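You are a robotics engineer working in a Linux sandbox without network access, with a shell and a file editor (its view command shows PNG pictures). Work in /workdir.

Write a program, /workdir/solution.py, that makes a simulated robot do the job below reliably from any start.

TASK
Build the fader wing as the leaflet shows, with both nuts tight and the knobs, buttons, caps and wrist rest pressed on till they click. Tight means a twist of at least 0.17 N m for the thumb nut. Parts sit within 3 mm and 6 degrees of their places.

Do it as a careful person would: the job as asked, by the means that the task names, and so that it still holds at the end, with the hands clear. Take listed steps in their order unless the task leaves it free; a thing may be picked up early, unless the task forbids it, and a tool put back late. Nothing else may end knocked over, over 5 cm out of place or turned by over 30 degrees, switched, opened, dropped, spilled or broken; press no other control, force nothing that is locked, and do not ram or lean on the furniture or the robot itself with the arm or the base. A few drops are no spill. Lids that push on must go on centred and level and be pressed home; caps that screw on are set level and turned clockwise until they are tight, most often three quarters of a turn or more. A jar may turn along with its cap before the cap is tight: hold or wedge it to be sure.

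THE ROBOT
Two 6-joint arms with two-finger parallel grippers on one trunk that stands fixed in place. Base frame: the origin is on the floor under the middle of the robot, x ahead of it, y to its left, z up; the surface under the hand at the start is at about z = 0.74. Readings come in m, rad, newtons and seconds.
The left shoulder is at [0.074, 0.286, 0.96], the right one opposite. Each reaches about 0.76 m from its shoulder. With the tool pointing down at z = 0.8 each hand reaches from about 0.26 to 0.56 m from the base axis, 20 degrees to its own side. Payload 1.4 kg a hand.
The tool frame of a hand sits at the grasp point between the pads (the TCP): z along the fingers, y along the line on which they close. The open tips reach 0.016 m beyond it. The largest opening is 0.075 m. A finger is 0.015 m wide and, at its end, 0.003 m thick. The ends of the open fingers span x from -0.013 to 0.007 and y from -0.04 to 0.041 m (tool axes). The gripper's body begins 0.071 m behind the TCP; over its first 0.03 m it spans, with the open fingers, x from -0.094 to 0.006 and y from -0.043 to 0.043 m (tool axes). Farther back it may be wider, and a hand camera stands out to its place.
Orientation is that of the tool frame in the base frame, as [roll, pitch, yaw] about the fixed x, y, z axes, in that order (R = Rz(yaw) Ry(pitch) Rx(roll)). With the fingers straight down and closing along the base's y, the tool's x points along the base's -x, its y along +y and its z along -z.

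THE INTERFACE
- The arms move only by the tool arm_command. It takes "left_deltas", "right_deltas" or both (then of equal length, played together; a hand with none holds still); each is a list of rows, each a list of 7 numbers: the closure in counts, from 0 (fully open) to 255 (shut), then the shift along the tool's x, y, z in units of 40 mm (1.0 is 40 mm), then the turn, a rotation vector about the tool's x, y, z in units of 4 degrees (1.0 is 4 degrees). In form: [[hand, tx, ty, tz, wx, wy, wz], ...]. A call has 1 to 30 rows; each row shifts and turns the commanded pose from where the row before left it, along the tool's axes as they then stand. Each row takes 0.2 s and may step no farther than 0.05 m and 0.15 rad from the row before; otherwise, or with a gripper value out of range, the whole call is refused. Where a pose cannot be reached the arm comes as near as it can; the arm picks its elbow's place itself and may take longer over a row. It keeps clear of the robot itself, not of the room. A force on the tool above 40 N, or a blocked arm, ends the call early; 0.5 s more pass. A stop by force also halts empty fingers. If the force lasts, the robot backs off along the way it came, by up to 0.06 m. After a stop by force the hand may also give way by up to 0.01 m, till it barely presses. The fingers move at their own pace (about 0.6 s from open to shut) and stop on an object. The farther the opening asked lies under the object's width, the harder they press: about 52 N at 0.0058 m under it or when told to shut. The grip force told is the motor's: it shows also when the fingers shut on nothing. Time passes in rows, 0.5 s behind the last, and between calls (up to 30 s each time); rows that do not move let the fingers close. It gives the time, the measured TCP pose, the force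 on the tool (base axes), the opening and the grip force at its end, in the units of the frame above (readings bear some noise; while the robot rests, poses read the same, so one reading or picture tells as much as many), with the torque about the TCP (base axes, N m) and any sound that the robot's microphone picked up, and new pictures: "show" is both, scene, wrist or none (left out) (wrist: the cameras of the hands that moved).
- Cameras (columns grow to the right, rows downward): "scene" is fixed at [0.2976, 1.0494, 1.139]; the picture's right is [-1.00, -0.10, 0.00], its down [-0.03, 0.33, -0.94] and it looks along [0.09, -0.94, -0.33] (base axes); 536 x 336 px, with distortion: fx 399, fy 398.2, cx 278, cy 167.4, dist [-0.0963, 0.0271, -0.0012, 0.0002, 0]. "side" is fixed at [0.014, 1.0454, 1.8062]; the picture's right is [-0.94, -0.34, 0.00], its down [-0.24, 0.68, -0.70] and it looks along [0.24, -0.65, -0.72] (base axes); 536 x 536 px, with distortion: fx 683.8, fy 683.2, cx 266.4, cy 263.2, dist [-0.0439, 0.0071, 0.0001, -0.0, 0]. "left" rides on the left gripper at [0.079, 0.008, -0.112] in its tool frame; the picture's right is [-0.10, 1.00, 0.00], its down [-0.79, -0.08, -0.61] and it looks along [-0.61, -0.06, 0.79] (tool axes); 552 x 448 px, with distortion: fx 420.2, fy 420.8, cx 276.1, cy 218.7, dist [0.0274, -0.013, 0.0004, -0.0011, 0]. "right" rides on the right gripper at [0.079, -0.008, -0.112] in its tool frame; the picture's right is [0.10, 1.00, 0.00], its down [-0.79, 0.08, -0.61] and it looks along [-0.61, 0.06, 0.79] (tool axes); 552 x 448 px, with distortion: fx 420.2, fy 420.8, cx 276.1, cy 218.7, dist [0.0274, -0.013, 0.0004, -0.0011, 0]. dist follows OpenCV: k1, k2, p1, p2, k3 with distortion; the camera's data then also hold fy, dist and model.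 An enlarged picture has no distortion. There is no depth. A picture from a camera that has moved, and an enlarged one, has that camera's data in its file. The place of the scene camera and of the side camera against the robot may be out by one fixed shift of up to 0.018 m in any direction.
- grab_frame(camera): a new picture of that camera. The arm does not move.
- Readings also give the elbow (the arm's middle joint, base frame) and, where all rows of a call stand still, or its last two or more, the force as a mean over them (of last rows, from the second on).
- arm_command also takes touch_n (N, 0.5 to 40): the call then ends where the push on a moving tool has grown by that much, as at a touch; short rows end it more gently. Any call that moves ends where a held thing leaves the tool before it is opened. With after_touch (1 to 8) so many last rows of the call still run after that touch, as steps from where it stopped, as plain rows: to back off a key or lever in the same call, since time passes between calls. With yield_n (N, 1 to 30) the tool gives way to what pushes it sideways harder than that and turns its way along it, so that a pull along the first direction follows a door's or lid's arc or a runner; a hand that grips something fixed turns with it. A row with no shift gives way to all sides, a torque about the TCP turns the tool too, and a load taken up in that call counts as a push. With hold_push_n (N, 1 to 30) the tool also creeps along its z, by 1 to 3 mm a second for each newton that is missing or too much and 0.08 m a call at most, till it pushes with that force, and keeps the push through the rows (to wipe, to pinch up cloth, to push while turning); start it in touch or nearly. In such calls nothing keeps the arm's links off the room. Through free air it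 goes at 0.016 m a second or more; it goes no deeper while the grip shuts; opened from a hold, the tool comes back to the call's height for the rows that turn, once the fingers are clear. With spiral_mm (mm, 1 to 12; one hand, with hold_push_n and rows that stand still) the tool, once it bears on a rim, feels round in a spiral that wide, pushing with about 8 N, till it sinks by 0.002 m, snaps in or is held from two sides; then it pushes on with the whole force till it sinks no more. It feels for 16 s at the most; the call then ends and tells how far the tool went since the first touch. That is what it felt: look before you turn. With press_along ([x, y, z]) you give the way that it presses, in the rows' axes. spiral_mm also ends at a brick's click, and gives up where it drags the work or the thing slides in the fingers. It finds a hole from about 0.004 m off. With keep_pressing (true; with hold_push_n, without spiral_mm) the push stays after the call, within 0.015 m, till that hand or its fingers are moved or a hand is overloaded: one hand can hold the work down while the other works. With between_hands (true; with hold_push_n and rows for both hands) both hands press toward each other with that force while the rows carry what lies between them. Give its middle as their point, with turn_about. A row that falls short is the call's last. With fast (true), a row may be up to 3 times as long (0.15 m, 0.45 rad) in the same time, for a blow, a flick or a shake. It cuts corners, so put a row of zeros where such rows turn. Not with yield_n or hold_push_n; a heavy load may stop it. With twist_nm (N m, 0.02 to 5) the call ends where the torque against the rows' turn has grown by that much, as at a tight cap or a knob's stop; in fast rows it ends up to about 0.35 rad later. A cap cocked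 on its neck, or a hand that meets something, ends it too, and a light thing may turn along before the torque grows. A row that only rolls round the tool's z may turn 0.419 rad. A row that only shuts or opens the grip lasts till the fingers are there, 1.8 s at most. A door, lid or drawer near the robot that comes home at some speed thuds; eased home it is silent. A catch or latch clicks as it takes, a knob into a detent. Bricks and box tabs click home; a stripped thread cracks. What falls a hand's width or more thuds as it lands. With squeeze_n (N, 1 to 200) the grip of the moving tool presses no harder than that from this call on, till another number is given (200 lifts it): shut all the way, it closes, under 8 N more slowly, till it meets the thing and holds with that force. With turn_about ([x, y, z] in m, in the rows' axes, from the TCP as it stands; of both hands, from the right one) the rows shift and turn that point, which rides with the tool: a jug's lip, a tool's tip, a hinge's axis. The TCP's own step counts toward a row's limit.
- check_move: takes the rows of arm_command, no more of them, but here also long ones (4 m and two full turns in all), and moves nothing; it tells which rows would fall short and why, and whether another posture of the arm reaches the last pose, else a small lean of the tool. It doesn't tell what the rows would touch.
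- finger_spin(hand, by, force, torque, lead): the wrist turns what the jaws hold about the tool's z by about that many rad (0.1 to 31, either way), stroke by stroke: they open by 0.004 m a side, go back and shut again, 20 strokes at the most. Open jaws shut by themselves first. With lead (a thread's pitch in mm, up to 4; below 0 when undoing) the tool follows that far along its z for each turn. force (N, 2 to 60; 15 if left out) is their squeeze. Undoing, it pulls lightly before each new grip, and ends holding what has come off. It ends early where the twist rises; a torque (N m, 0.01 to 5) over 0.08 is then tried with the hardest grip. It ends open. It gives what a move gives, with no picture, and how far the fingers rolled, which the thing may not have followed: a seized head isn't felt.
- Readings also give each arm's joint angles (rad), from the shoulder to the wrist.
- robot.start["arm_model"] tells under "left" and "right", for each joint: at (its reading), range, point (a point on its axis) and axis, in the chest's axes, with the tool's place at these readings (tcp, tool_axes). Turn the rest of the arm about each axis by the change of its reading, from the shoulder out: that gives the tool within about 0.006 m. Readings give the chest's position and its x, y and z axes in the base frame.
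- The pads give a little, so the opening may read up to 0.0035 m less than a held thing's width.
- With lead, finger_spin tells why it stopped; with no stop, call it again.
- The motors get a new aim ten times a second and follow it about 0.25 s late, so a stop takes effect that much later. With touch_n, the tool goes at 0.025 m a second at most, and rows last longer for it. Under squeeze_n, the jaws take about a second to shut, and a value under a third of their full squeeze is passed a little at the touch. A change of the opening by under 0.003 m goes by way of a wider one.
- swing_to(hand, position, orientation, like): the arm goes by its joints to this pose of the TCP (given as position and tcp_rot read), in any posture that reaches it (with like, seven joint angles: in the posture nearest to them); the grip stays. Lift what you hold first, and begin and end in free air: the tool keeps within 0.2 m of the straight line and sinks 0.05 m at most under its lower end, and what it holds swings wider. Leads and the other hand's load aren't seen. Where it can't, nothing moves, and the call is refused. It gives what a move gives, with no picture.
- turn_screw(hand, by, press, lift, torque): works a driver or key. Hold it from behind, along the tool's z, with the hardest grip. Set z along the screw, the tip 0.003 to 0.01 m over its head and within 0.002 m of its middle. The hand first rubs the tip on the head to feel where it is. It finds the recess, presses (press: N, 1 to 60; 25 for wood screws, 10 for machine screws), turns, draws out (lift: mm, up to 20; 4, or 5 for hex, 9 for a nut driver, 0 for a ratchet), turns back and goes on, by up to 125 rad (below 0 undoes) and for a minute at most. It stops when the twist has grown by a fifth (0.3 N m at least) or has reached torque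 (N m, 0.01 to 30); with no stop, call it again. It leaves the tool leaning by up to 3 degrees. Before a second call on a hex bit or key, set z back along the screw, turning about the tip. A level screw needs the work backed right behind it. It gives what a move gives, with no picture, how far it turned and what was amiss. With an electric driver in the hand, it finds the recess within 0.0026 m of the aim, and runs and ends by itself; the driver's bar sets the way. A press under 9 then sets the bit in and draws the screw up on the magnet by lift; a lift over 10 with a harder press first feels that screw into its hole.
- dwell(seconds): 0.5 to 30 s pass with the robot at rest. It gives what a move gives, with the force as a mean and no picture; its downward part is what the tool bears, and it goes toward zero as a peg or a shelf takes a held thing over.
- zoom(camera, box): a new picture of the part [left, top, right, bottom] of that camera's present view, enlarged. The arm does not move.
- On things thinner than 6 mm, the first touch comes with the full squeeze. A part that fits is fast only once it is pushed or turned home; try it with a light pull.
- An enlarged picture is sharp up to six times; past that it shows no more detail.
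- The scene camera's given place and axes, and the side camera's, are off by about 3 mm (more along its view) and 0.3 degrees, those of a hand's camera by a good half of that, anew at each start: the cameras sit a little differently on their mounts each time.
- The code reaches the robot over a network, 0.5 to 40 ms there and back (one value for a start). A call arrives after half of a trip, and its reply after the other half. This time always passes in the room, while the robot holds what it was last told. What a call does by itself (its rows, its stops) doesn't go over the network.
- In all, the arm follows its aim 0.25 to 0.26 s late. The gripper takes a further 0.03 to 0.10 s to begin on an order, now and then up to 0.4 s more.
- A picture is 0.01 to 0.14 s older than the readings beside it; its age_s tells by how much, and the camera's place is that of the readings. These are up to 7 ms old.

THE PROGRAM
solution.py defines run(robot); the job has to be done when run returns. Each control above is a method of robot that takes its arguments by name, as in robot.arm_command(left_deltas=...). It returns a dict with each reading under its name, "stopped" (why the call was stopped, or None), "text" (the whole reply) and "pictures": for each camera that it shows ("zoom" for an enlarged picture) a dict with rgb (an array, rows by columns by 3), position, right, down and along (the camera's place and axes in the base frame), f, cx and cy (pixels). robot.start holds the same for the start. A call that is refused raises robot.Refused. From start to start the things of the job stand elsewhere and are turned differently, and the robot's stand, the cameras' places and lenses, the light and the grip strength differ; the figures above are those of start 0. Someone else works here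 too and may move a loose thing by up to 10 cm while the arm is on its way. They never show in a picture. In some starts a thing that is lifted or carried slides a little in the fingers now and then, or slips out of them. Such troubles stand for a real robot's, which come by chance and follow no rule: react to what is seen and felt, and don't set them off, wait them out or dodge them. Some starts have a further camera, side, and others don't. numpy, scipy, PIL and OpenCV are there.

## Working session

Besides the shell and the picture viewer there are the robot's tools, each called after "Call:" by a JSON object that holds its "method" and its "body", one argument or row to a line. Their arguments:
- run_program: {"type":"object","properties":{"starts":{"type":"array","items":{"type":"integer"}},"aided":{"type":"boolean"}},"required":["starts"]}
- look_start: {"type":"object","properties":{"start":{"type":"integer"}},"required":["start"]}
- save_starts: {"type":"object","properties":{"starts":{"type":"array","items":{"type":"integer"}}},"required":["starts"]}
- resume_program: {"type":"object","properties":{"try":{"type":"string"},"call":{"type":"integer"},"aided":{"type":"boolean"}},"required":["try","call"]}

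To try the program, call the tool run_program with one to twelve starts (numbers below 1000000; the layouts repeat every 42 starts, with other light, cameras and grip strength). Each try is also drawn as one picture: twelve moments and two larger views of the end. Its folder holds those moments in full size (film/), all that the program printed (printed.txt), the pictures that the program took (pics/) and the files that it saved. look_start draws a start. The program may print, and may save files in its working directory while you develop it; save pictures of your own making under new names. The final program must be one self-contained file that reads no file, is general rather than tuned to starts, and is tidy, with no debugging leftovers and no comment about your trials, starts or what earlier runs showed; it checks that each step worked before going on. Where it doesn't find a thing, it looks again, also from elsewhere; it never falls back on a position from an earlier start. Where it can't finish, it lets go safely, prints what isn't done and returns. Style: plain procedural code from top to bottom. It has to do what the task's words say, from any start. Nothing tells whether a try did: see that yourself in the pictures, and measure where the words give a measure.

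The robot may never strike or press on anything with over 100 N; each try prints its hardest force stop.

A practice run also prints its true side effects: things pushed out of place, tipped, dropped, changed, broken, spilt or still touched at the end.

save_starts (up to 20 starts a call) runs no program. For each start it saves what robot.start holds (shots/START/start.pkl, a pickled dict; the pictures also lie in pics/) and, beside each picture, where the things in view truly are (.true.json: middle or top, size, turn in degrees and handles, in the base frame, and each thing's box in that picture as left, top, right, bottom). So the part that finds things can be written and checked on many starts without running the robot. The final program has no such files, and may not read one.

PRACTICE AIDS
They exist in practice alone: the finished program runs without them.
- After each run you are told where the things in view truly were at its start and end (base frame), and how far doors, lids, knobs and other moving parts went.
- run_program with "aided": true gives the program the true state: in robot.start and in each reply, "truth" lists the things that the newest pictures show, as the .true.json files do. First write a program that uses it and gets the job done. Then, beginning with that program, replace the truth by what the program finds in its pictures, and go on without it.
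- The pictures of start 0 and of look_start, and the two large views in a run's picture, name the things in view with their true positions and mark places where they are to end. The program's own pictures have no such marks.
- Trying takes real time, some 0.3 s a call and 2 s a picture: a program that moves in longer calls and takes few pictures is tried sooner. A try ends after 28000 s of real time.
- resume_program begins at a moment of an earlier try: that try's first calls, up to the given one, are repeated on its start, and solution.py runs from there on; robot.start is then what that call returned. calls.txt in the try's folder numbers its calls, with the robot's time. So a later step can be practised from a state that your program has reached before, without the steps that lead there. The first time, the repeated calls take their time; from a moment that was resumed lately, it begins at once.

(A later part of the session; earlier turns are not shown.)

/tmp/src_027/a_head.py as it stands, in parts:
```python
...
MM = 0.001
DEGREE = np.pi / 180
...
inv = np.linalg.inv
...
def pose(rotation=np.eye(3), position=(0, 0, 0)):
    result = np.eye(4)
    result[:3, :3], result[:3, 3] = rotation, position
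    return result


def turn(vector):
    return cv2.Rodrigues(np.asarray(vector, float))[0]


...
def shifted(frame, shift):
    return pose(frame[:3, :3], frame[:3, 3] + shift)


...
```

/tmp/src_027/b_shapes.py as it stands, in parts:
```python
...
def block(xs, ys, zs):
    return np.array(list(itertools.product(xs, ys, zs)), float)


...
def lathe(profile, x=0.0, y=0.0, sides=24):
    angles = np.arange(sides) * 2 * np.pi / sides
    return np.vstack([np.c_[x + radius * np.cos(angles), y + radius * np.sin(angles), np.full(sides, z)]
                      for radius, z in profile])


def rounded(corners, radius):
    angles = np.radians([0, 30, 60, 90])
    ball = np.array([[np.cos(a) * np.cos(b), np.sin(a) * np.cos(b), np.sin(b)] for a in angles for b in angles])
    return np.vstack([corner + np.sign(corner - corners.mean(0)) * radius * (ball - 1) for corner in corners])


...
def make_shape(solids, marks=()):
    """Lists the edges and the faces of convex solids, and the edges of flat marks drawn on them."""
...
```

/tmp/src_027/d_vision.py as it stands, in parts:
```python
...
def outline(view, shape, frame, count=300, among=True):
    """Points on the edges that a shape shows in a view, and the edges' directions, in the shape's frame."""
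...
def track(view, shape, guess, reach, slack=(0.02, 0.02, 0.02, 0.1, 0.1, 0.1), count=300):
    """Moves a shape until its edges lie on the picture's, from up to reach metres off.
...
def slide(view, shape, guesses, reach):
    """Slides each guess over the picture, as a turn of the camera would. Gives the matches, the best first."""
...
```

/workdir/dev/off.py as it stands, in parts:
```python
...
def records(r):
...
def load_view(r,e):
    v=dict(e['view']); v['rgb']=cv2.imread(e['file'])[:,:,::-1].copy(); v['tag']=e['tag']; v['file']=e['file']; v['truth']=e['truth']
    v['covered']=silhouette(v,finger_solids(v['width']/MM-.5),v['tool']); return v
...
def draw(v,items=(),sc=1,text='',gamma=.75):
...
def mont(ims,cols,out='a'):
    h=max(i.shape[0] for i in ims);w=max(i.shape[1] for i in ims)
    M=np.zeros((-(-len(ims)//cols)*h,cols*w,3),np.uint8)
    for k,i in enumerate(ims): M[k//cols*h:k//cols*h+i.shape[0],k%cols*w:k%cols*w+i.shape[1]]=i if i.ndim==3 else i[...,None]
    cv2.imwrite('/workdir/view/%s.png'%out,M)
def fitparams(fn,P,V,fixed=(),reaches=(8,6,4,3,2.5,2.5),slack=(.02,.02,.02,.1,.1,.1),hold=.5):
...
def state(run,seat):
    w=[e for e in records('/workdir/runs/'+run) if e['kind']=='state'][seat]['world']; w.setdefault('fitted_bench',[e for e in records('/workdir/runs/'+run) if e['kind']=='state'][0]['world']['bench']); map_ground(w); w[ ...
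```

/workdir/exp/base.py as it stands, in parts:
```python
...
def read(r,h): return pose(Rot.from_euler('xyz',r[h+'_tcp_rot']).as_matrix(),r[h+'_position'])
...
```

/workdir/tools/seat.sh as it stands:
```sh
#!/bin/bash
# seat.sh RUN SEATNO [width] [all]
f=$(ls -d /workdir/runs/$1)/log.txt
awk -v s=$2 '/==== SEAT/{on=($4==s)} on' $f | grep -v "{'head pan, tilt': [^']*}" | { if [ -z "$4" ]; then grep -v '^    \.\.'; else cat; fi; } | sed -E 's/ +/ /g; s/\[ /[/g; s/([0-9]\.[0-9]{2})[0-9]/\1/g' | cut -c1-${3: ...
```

View /workdir/view/a.png

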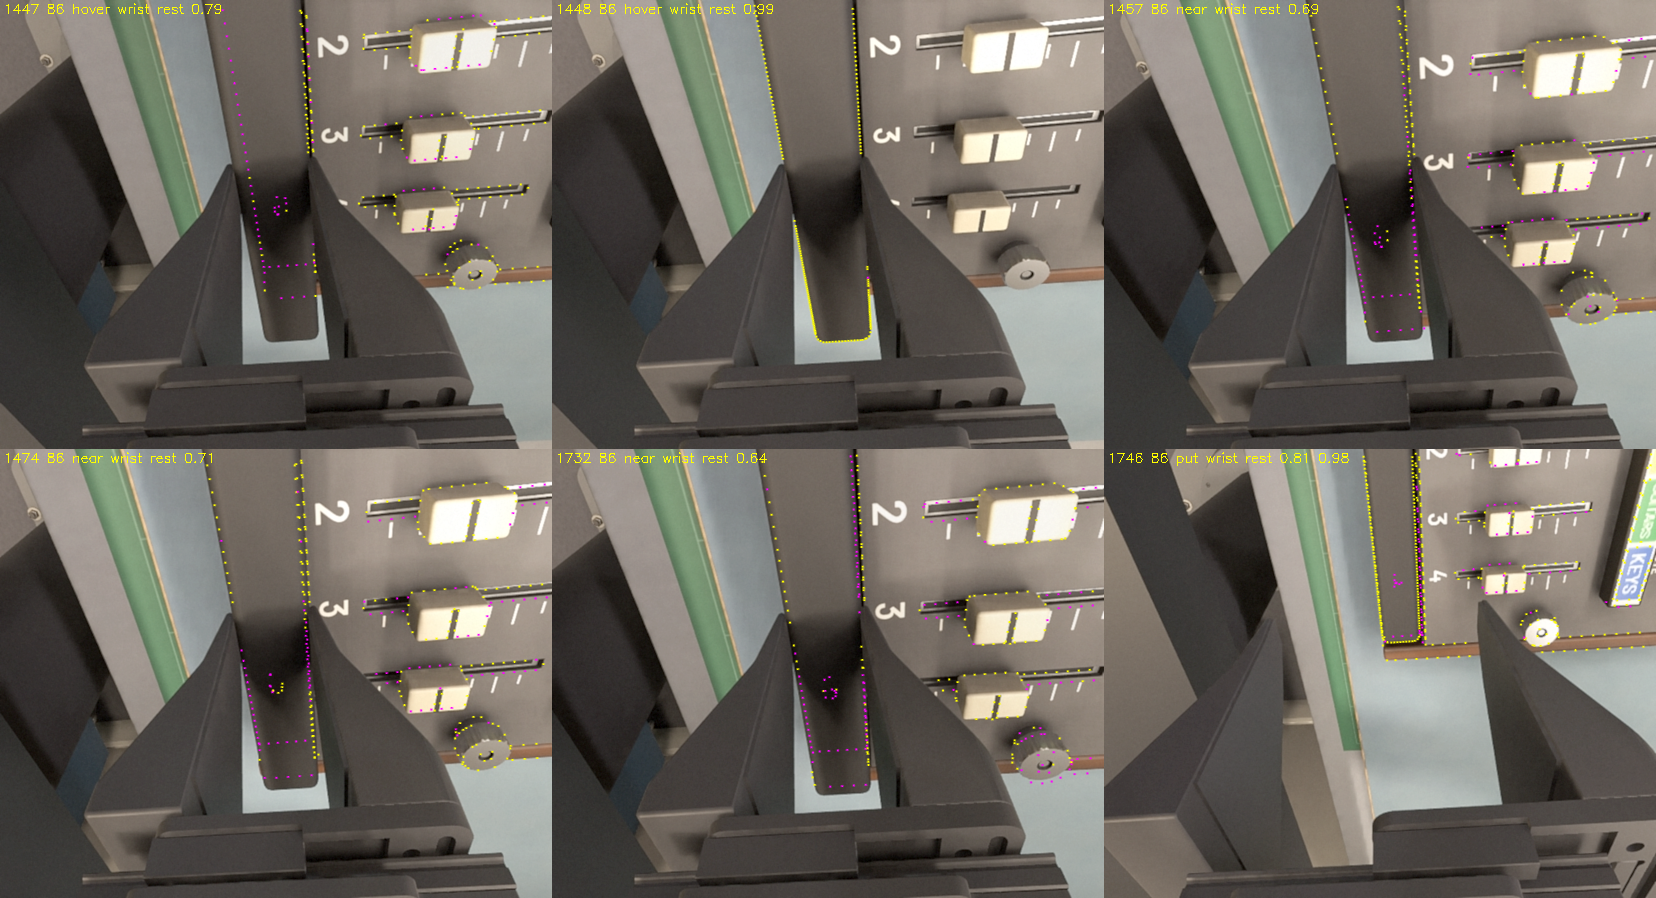

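```bash
cd /workdir && tools/seat.sh 027_start98 19 130 | grep -v "survey\|chassis" | head -70; echo; tools/seat.sh 027_start90 19 130 | grep -v "survey\|chassis" | head -24
```

```text
[1314] ==== SEAT 19 wrist rest t 2432.30 cpu 176.07 wall 3780.52 MB 228
[1314] MOVE wrist rest left board_goals 3.38 [278.3 524.4 753. ] z [0. 0. -1.]
[1317] locate wrist rest 0.73 [2.2 11.1 0.2 4.2 49.9 2.7] tilt 87 1
[1318] locate wrist rest 0.68 [2.2 11. 0.3 3.7 49.4 2.6] tilt 87 1
[1324] fit wrist rest 0.71 0.17 [269.8 522.9 756. ] tilt 93
[1327] fit wrist rest 0.72 0.45 [270.3 488.3 753. ] tilt 90
[1333] fit wrist rest 0.62 1.00 [280.1 470.8 753. ] tilt 89
[1412] MOVE wrist rest left board_goals 3.25 [290.6 471.1 753. ] z [-0. 0.3 -0.9]
[1417] locate wrist rest 0.62 [2.9 -21.6 17. 278. 47.3 2.2] tilt 87 1
[1418] locate wrist rest 0.60 [-20.5 -3.3 5.2 -105.6 1425.1 -63.2] tilt 9 1
[1421] fit wrist rest 0.67 0.62 [282.5 446.3 762.8] tilt 7
[1424] fit wrist rest 0.63 0.73 [281.2 451.5 775.2] tilt 96
[1427] fit wrist rest 0.71 0.74 [267.4 529.1 753. ] tilt 90
[1427] fit wrist rest 0.67 0.55 [280.4 491.5 755.2] tilt 0
[1430] fit wrist rest 0.64 0.96 [267.8 530. 753. ] tilt 89
[1522] fit wrist rest 0.61 0.65 [239.9 -185.5 750.6] tilt 0
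[1522] fit wrist rest 0.61 0.65 [239.9 -185.6 750.6] tilt 0
[1547] fit wrist rest 0.61 1.00 [883.2 -211.9 753. ] tilt 90
[1547] fit wrist rest 0.61 0.92 [889.8 -211.8 753. ] tilt 90
[1556] MOVE wrist rest left board_goals 2.79 [291.7 451.5 776.4] z [0.1 0. -1. ]
[1561] locate wrist rest 0.81 [-22.3 11.6 -20.7 1556.3 497.7 -2611.2] tilt 35 1
[1561] sag 0.83
[1564] locate wrist rest 0.92 [0. 24.6 -15.2 943.6 -142.5 2955.8] tilt 0 1
[1564] sag -1.33
[1567] locate wrist rest 0.45 [1.6 -6.8 12.4 35.7 -1570.4 -5.8] tilt 90 1
[1568] locate wrist rest 0.70 [12. 15.6 14. 39.7 -1570.3 -2. ] tilt 89 1
[1568] sag -1.04
[1572] grip 1.06 opening 39.00 width 20.20 21.00
[1574] held 0.77 [-0.2 -0.2 -0.2 -1.7 6. 0.7] width 20.20
[1574] aside 2.56 [387.4 446. 755.8] tilt 36
[1578] held 0.60 [0. -0.2 -0.4 0.3 3.6 -3.3] width 20.20
[1581] MOVE wrist rest left seat_goals 0.45 [387.4 446. 749.1] z [-0. -0. -1.]
[1585] locate wrist rest 1.05 [9.8 -26.4 0.6 0. -0.1 3123.6] tilt 0 1
[1585] sag -0.59
[1589] grip 0.75 opening 44.00 width 25.20 26.00
[1595] held 0.99 [0.2 0.2 -0.3 4.3 -2. 0.3] width 25.20
[1611] dipped 0 [0.1 -0.2 4.2 0.4 10.9 3.3]
[1612] wiggled [0.5 -1.5 2.6 -6.2 8. 1.2] 
[1613] wiggled [0.8 -0.9 -0.1 -6.5 7.4 1.9] 
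[1614] pressed 6 [-0.3 -1.9 -0.8 -4.7 8.2 -2.6] 
[1615] pressed 13 [-0.3 -1.2 -1.2 -4.8 10.1 0.8] 
[1616] pressed 18 [-0.3 -0.8 -1.5 -2.8 12.1 1.1] 
[1620] held 0.99 [0.1 0. -0.4 5. 3.4 0.6] width 25.20
[1633] dipped 1 [1.6 -1. 8. 4.8 -9.3 -4.3]
[1634] wiggled [1.5 -1.5 8. 4.2 -9.5 -7. ] 
[1635] wiggled [-0.1 -3. 5.7 -8. 4.1 -8. ] 
[1636] wiggled [0. -1.9 4.3 -2.8 4.7 -5.2] 
[1637] !! arm_command {'stopped': 'stopped in row 9 (left hand): the force on the tool passed its limit at 40 N (the readings are 
[1638] felt [0.8 -0.6 -0.8 2.1 8.2 2.2] 
[1639] pressed 6 [-0.1 -1.5 -2.2 0.5 6.5 1. ] 
[1640] pressed 13 [-0.6 -1.7 -3.1 1.4 7.5 0.4] 
[1641] pressed 18 [-0.5 -0.9 -3.6 1.5 7.4 1.2] 
[1647] inspect 0.99 [-0.2 -0. 0.8 -2.1 -7.4 -1. ]
[1651] from above
[1652] !! arm_command {'heard': 'snap'}
[1652] pressed 6 [-2.8 -0.3 1. 0.9 14.8 0.2] snap
[1657] inspect 0.99 [0. -0. -0.6 -1.8 -0.5 -1.6]
[1657] off [0. 0. 0.] True

[1258] ==== SEAT 19 wrist rest t 2296.50 cpu 147.44 wall 3503.47 MB 238
[1258] MOVE wrist rest left seat_goals 2.22 [266.4 576.9 746.1] z [0.6 0. -0.8]
[1261] locate wrist rest 0.84 [-9.5 6.4 3.1 1395.8 32.3 2794.5] tilt 90 3
[1261] sag 3.88
[1261] MOVE wrist rest left board_goals 2.56 [256.8 583.3 753. ] z [-0. 0. -1.]
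[1264] locate wrist rest 0.86 [0.7 -5.8 -13. -2219.4 -33.6 -2219.6] tilt 0 1
[1264] sag 0.08
[1268] grip 1.14 opening 44.00 width 25.40 26.00
[1270] held 0.82 [-0.3 -0.9 -0.2 5.4 -31.6 1.2] width 25.40
[1270] aside 0.06 [336.1 539.3 749.1] tilt 0
[1273] held 0.89 [-4.5 0.4 -2.3 6.9 66.5 10.7] width 25.40
[1279] MOVE wrist rest left seat_goals 0.42 [336.1 539.3 749.1] z [0. 0. -1.]
[1282] locate wrist rest 1.05 [-1.5 -7.2 0.2 -0. -0. 2.9] tilt 0 1
[1282] sag -0.22
[1286] grip 0.89 opening 44.00 width 25.10 26.00
[1292] held 0.98 [0.2 -0.3 -0.5 3. -13.7 3.2] width 25.10
[1306] dipped 0 [1.6 0.1 7.4 -0.7 5.6 1.8]
[1307] wiggled [1.9 -0.2 7.9 0.8 4. -1.2] 
[1308] wiggled [1.9 0.2 7.9 0.8 4. 1.7] 
[1309] wiggled [1.6 0.1 7.9 0.7 1.8 7.3] 
[1310] felt [1.5 -0. 7.4 -2.1 3.9 7.8] 
[1314] held 0.97 [-0.9 0.1 -0.4 3.1 3.1 2.9] width 25.10
[1337] dipped 1 [1.5 -0.5 7.4 0.9 1.6 -6.1]
[1338] wiggled [1.6 -0.3 7.7 0.9 -0.4 -4.7] 
```

```bash
cd /workdir && tools/seat.sh 027_start47 6 130 | grep -v "survey\|chassis\|twist\|stroke" | head -60; echo; tools/seat.sh 027_start86 6 130 | grep -v "survey\|chassis\|twist\|stroke" | head -40
```

```text
[573] ==== SEAT 6 nut t 1078.10 cpu 77.62 wall 1684.89 MB 181
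[573] MOVE nut right board_goals 7.32 [630.7 -124.9 757.2] z [0.7 -0.1 -0.7]
[578] locate nut 0.45 [-9.8 -1.2 -20.9 -1953.5 2460.3 -0.1] tilt 0 3
[579] locate nut 0.51 [-11.8 -1.3 3.7 0. -0. -1883.9] tilt 179 3
[583] fit nut 0.62 1.00 [629.2 -125.6 748.7] tilt 179
[587] fit nut 0.62 1.00 [628.4 -125.7 748.7] tilt 179
[591] fit nut 0.60 0.91 [628.3 -128. 748.7] tilt 0
[694] MOVE nut right board_goals 4.95 [629.2 -125.6 757.2] z [0.8 -0. -0.6]
[700] locate nut 0.63 [-1.5 -1. 0.6 -0.1 -0. 2177.1] tilt 179 3
[700] sag -0.55
[708] grip 0.46 opening 40.10 width 20.80 22.00
[710] held 0.72 [-0.1 0.1 -0.6 -5.6 38.5 9.8] width 20.80
[710] aside 4.87 [311. 36.6 766.7] tilt 176
[713] held 0.75 [0. -0. -0.1 -1.1 8. 3.7] width 20.80
[717] MOVE nut left board_goals 2.92 [311. 36.6 766.2] z [-0.5 -0.2 -0.8]
[723] locate nut 0.75 [-2.2 -3.3 0.2 -0. 0. -1866.3] tilt 179 1
[723] sag -0.15
[726] locate nut 0.60 [0. -0.1 0. -0. -0. -260.8] tilt 179 1
[727] locate nut 0.62 [0. -0.1 -0.2 0. 0. -312.9] tilt 179 1
[727] sag 0.23
[732] grip 1.51 opening 40.10 width 20.80 22.00
[734] held 0.61 [1.4 -0.2 0.2 8.5 -79.3 4.6] width 20.80
[734] aside 1.74 [382. -46.1 760.1] tilt 90
[738] held 0.70 [0.6 0.1 -1.1 -1.1 56.5 -1.2] width 20.80
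[741] MOVE nut left board_goals 3.32 [382. -46.1 760.1] z [-0.2 -0.3 -0.9]
[745] locate nut 0.62 [-1.8 3.9 0. 0. -0. -2.7] tilt 89 1
[745] sag -0.01
[751] grip 2.45 opening 34.10 width 20.50 22.00
[753] held 0.68 [-0.2 -0. -0.2 -2.7 6.1 6.6] width 20.50
[753] aside 1.79 [369.4 475.2 751.8] tilt 22
[757] held 0.77 [0.1 -0. -0.3 -3.5 1.4 -0.1] width 20.50
[760] MOVE nut left seat_goals 0.00 [369.4 475.2 749.1] z [-0. -0. -1.]
[764] locate nut 0.90 [-0.3 -2.1 -0.7 -0. 0.1 -26.2] tilt 0 1
[764] sag 0.65
[769] grip 1.53 opening 40.10 width 20.50 22.00
[774] held 0.73 [-0.5 -0.1 -0.2 -6.6 5.8 0.6] width 20.50
[774] stem 0.25 [0.1 -0.2 0. ]
[791] dipped 0 [0.2 0.3 6.6 29.3 10.5 -8.8]
[792] wiggled [0.5 0.4 6.5 14.3 6.2 -7.3] 
[793] wiggled [1.3 -1.3 1.2 -3.2 0.3 -6.3] 
[794] wiggled [0.9 -1.6 -3.2 0. 2.4 -5.9] 
[888] inspect 0.83 [0.1 0. -0. -0.6 1.1 0.4]
[888] off [0.1 0.1 0. ] True

[635] ==== SEAT 6 nut t 1197.40 cpu 100.29 wall 1904.59 MB 180
[635] MOVE nut right board_goals 0.10 [524.8 -199.7 749.1] z [0.1 0. -1. ]
[640] locate nut 0.94 [1.8 -1.4 -0.7 -0. 0. 1584.7] tilt 0 1
[640] sag 0.70
[648] grip 0.27 opening 40.10 width 20.50 22.00
[650] held 0.85 [-0.4 0.4 0.3 -4.7 2.7 0.8] width 20.50
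[650] aside 0.09 [291.1 23.6 749.1] tilt 0
[653] held 0.87 [0. -0. -0. 0.9 -1.5 0. ] width 20.50
[657] MOVE nut left seat_goals 0.00 [291.1 23.6 749.1] z [-0. 0. -1.]
[664] locate nut 0.91 [-1. -1.9 -0. 0. -0.1 2538.2] tilt 0 1
[664] sag 0.04
[668] grip 1.19 opening 40.10 width 20.40 22.00
[670] !! arm_command {'stopped': 'stopped in row 10 (left hand): the held thing left the tool; the commanded pose is now the measu
[684] fit nut 0.81 1.00 [287.1 14.2 760.1] tilt 89
[684] MOVE nut right board_goals 4.12 [294.2 19. 760. ] z [-0. -0. -1.]
[687] locate nut 0.85 [1.1 2.5 0.2 0.2 -0.2 0.9] tilt 90 1
[687] sag -0.23
[694] grip 0.32 opening 40.10 width 20.50 22.00
[696] held 0.83 [-0.1 0.3 -0.1 0.4 -5.5 1. ] width 20.50
[696] aside 4.11 [360.8 -79.5 760.2] tilt 90
[699] held 0.87 [0. -0. -0.1 1. 0.9 0.6] width 20.50
[702] MOVE nut left board_goals 1.31 [360.8 -79.5 760.1] z [0.8 -0.4 -0.5]
[708] locate nut 0.74 [-6.8 -4.7 -0.6 -0. -0. 4.7] tilt 90 3
[708] sag 0.56
[711] locate nut 0.90 [0.1 1.4 -0.4 0. 0. -1.2] tilt 90 1
[711] sag 0.38
[716] grip 1.49 opening 40.10 width 20.20 22.00
[718] held 0.68 [0.8 -0. -0.6 2. -10.4 4.4] width 20.20
[718] aside 1.33 [406.6 408.1 751.8] tilt 22
[722] held 0.80 [-0. 0. 0. 0.8 -1.7 -1.2] width 20.20
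[725] MOVE nut left seat_goals 0.00 [406.6 408.1 749.1] z [-0. 0. -1.]
[728] locate nut 0.89 [0.5 1.5 -0.8 0.1 0.1 1677.8] tilt 0 1
[728] sag 0.77
[733] grip 0.51 opening 40.10 width 20.70 22.00
[738] held 0.76 [-0.4 -0.1 0.4 6.8 2.7 1.3] width 20.70
[738] stem 0.20 [-0. 0.1 -0. ]
[751] dipped 0 [-0.6 -0.1 6.7 -0.2 25.3 1.1]
[752] wiggled [1.7 -0.9 0.9 -7.4 4.8 5.2] 
[753] wiggled [0.8 -0.8 -3.1 -5.6 7.7 3.8] 
[847] inspect 0.86 [0.1 -0. -0.4 -2.7 0.1 1.1]
```

```bash
cd /workdir && python3 dev/show.py 4 0.75 027_98:1317,1333,1418,1430,1561,1564,1568,1574 027_90:1261,1264,1270 027_59:100; grep "fit wrist" runs/027_start98/log.txt runs/027_start90/log.txt | head -8 | cut -c1-120
```

```text
runs/027_start98/log.txt:    .. [90]   fit wrist rest 0.000 0.303 [282.  373.7 758.1] tilt 0
runs/027_start98/log.txt:    .. [104]   fit wrist rest 0.000 0.414 [281.3 333.6 757.3] tilt 0
runs/027_start98/log.txt:    .. [104]   fit wrist rest 0.000 0.487 [281.3 335.5 757.3] tilt 0
runs/027_start98/log.txt:    .. [123]   fit wrist rest 0.370 0.500 [236.7 119.6 769.2] tilt 20
runs/027_start98/log.txt:    .. [126]   fit wrist rest 0.000 0.691 [280.5 499.8 750.6] tilt 0
runs/027_start98/log.txt:[136]   fit wrist rest 0.977 0.500 [268.  530.1 753. ] tilt 90
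runs/027_start98/log.txt:[144]   fit wrist rest 0.863 0.664 [267.7 529.3 753. ] tilt 90
runs/027_start98/log.txt:[144]   fit wrist rest 0.844 0.691 [267.8 524.1 753. ] tilt 90
```

View /workdir/view/a.png

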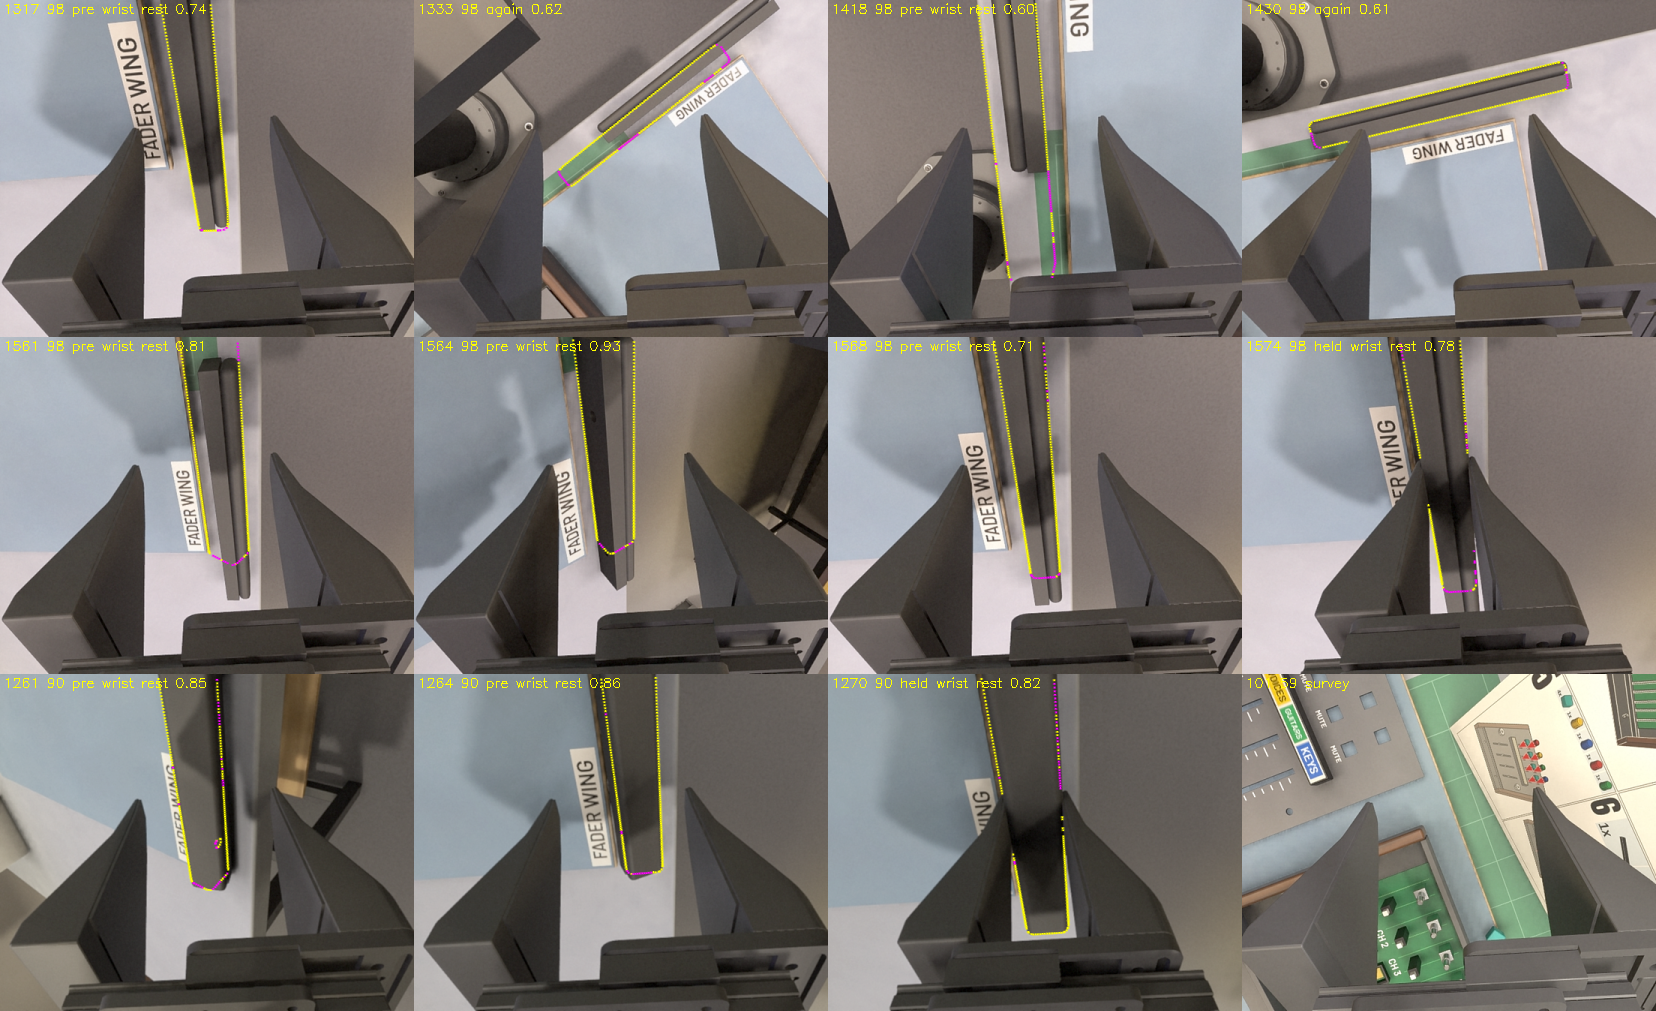

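```bash
cd /workdir && cat > /tmp/t3.py <<'E'
exec(open('/workdir/dev/off.py').read())
def fn(P): return [block((-P['a'],P['a']),(-P['b'],P['b']),(0,P['h'])),rounded(block((-P['c'],P['c']),(-P['d'],P['d']),(P['e'],P['t'])),P['r'])],[lathe([(P['hole'], -0.1)], 0, y, 12)[::-1] for y in (60, -60)]
P=dict(a=13,b=100,h=12.,c=12.5,d=99,e=12.,t=21,r=4.,hole=3.4)
V=[]
run='/workdir/runs/027_start98'; R=records(run)
T0=[f for f in R if f['kind']=='fit' and f['view']==1317][0]['pose']
m=make_shape(*fn(P))
for e in R:
    if e['kind']=='view' and e['n'] in (1317,1333,1418,1430,1561,1564,1568,1427,1324,1327,1421,136,144):
        v=load_view(run,e); fits=[track(v,m,g,.003,(.005,)*3+(.02,.02,.05),800) for dy in (-20,-10,0,10) for g in slide(v,m,[shifted(T0,Y*dy*MM)],.008)]
        v['T'],s=max(fits,key=lambda f:f[1]); V.append(v)
for s in (47,58,86,88,93):
    run='/workdir/runs/027_start%d'%s; R=records(run)
    for tag in ('pre wrist','put wrist'):
        e=[e for e in R if e['kind']=='view' and e['tag'].startswith(tag)][-1]; f=[f for f in R if f['kind']=='fit' and f['view']==e['n'] and f['name']=='wrist rest']
        if f: v=load_view(run,e); f=f[-1]; v['T']=f['pose'] if 'camera' not in f else v['camera']@inv(f['camera'])@f['pose']; V.append(v)
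m=fitparams(fn,P,V,fixed=('a',),reaches=(5,4,3,2.5,2.5),slack=(.005,.005,.001,.01,.01,.05))
mont([draw(v,[(m,v['T'])],.6) for v in V[:20]],5)
E
python3 /tmp/t3.py
```

```text
{'a': 13.0, 'b': 99.84, 'h': 11.37, 'c': 12.86, 'd': 99.88, 'e': 11.22, 't': 21.34, 'r': 3.99, 'hole': 3.42}
[0.99, 1.0, 1.0, 0.95, 0.95, 0.97, 1.0, 0.83, 0.76, 0.91, 0.95, 0.81, 0.99, 1.0, 0.97, 1.0, 1.0, 1.0, 0.98, 1.0, 0.99, 1.0, 0.97]
```

View /workdir/view/a.png

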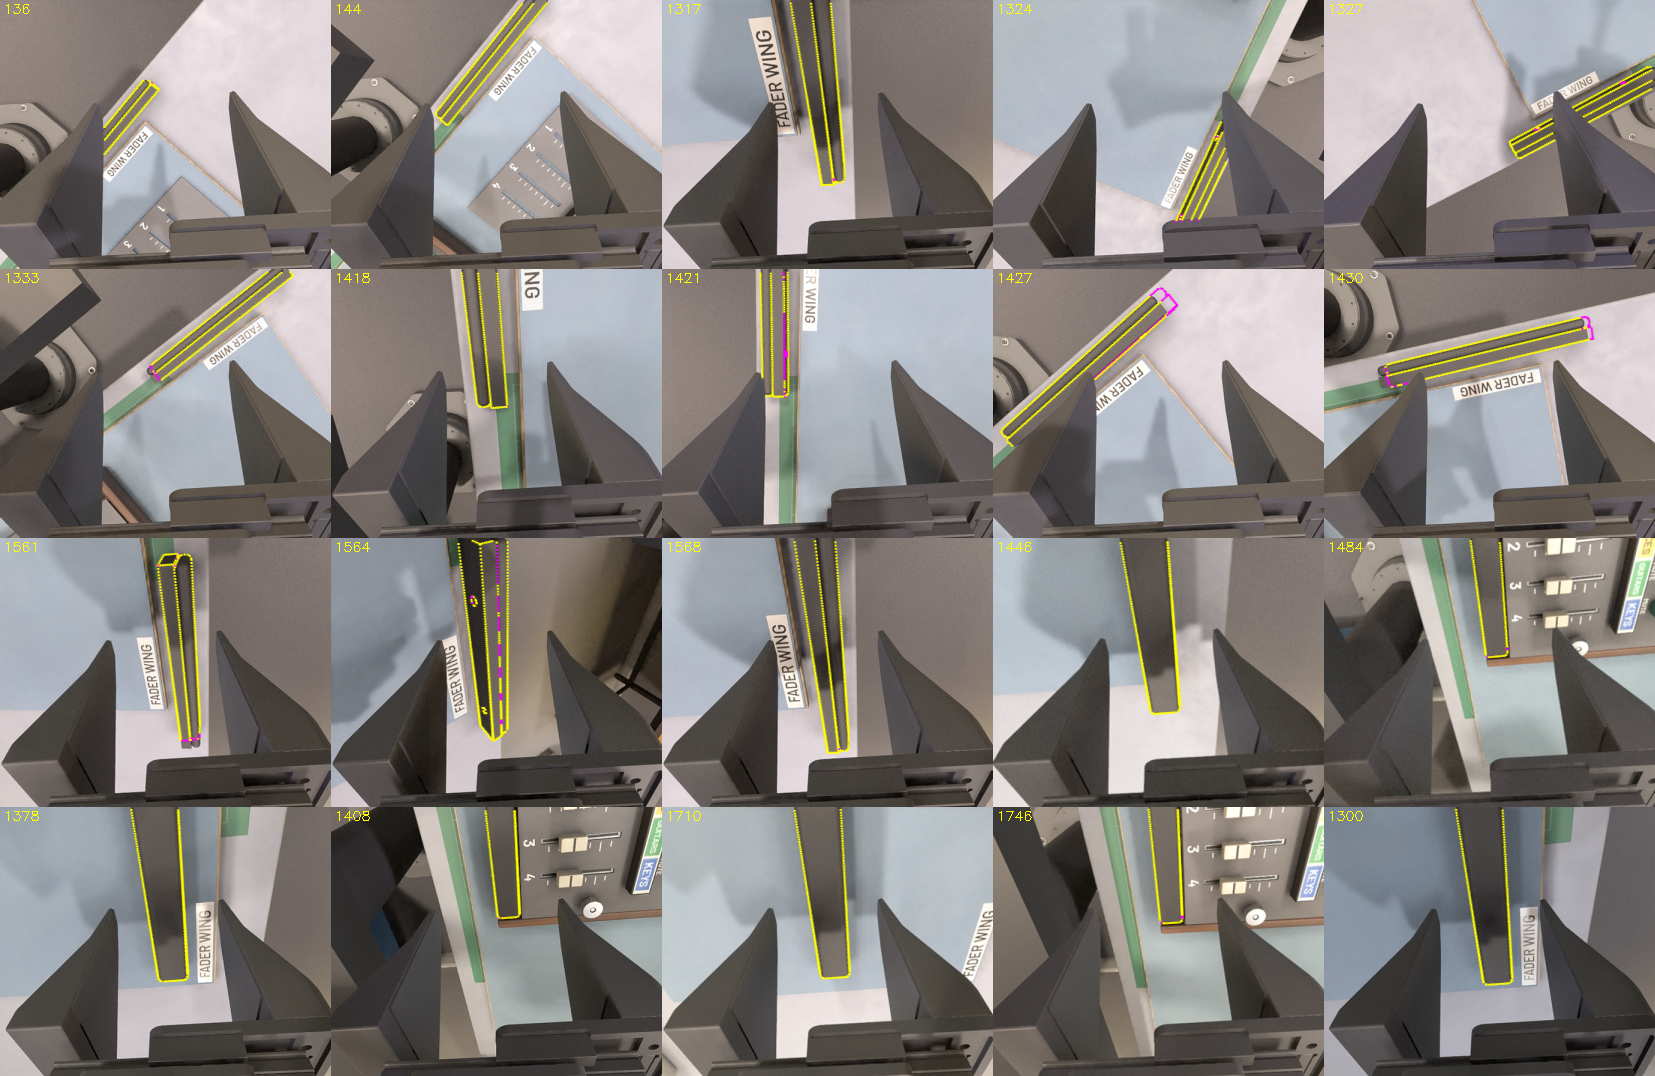

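```bash
cd /workdir && cat tools/sub.py && cat > /tmp/t4.py <<'E'
exec(open('/workdir/dev/off.py').read())
def fn(P):
    R=turn(Y*P['l']*DEGREE); o=np.array([0,0,P['z']])
    sheet=block((0,P['t']),(0,P['w']),(0,P['h']))
    mark=block([-.1],(P['i'],P['w']-P['i']),(P['j'],P['h']-P['j']))[[0,1,3,2]]
    return [sheet@R.T+o],[mark@R.T+o]
P=dict(l=30.,z=-4.,t=5.,w=418.,h=300.,i=6.,j=6.)
run='027_start93'; w=state(run,18); R=records('/workdir/runs/'+run); V=[]
T0=w['fitted_bench']@pose(turn(Z*.017),(.2135,-.1933,0)); m=make_shape(*fn(P))
for e in R:
    if e['kind']=='view' and e['tag'] in('again','survey') and e['view']['f']<500:
        v=load_view(run,e); n=len(outline(v,m,T0,1000)[0])
        if n>90: v['T']=T0; V.append(v)
m=fitparams(fn,P,V,fixed=('z','w','h'),reaches=(5,4,3,2.5,2.5),slack=(.005,.005,.001,.002,.002,.02))
mont([draw(v,[(m,v['T'])],.6) for v in V[:15]],5)
E
python3 /tmp/t4.py
```

```text
def sub(f,*pairs):
    f='/workdir/'+f; s=open(f).read()
    for a,b in zip(pairs[::2],pairs[1::2]):
        assert s.count(a)==1,(s.count(a),a); s=s.replace(a,b)
    open(f,'w').write(s)
def redef(f,name,text):
    import re
    f='/workdir/'+f; s=open(f).read()
    m=re.search(r'^def %s\(.*?(?=\n\n\n|\Z)'%name,s,re.S|re.M); assert m,name
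    s=s[:m.start()]+(text.strip('\n')+(s[m.end():] or '\n') if text.strip() else s[m.end()+3:]); open(f,'w').write(s)
{'l': 30.0, 'z': -4.0, 't': 0.01, 'w': 418.0, 'h': 300.0, 'i': 8.2, 'j': 6.21}
[1.0, 1.0, 1.0, 1.0, 1.0, 1.0, 1.0, 1.0, 1.0, 1.0, 1.0, 1.0, 1.0, 1.0, 1.0]
```

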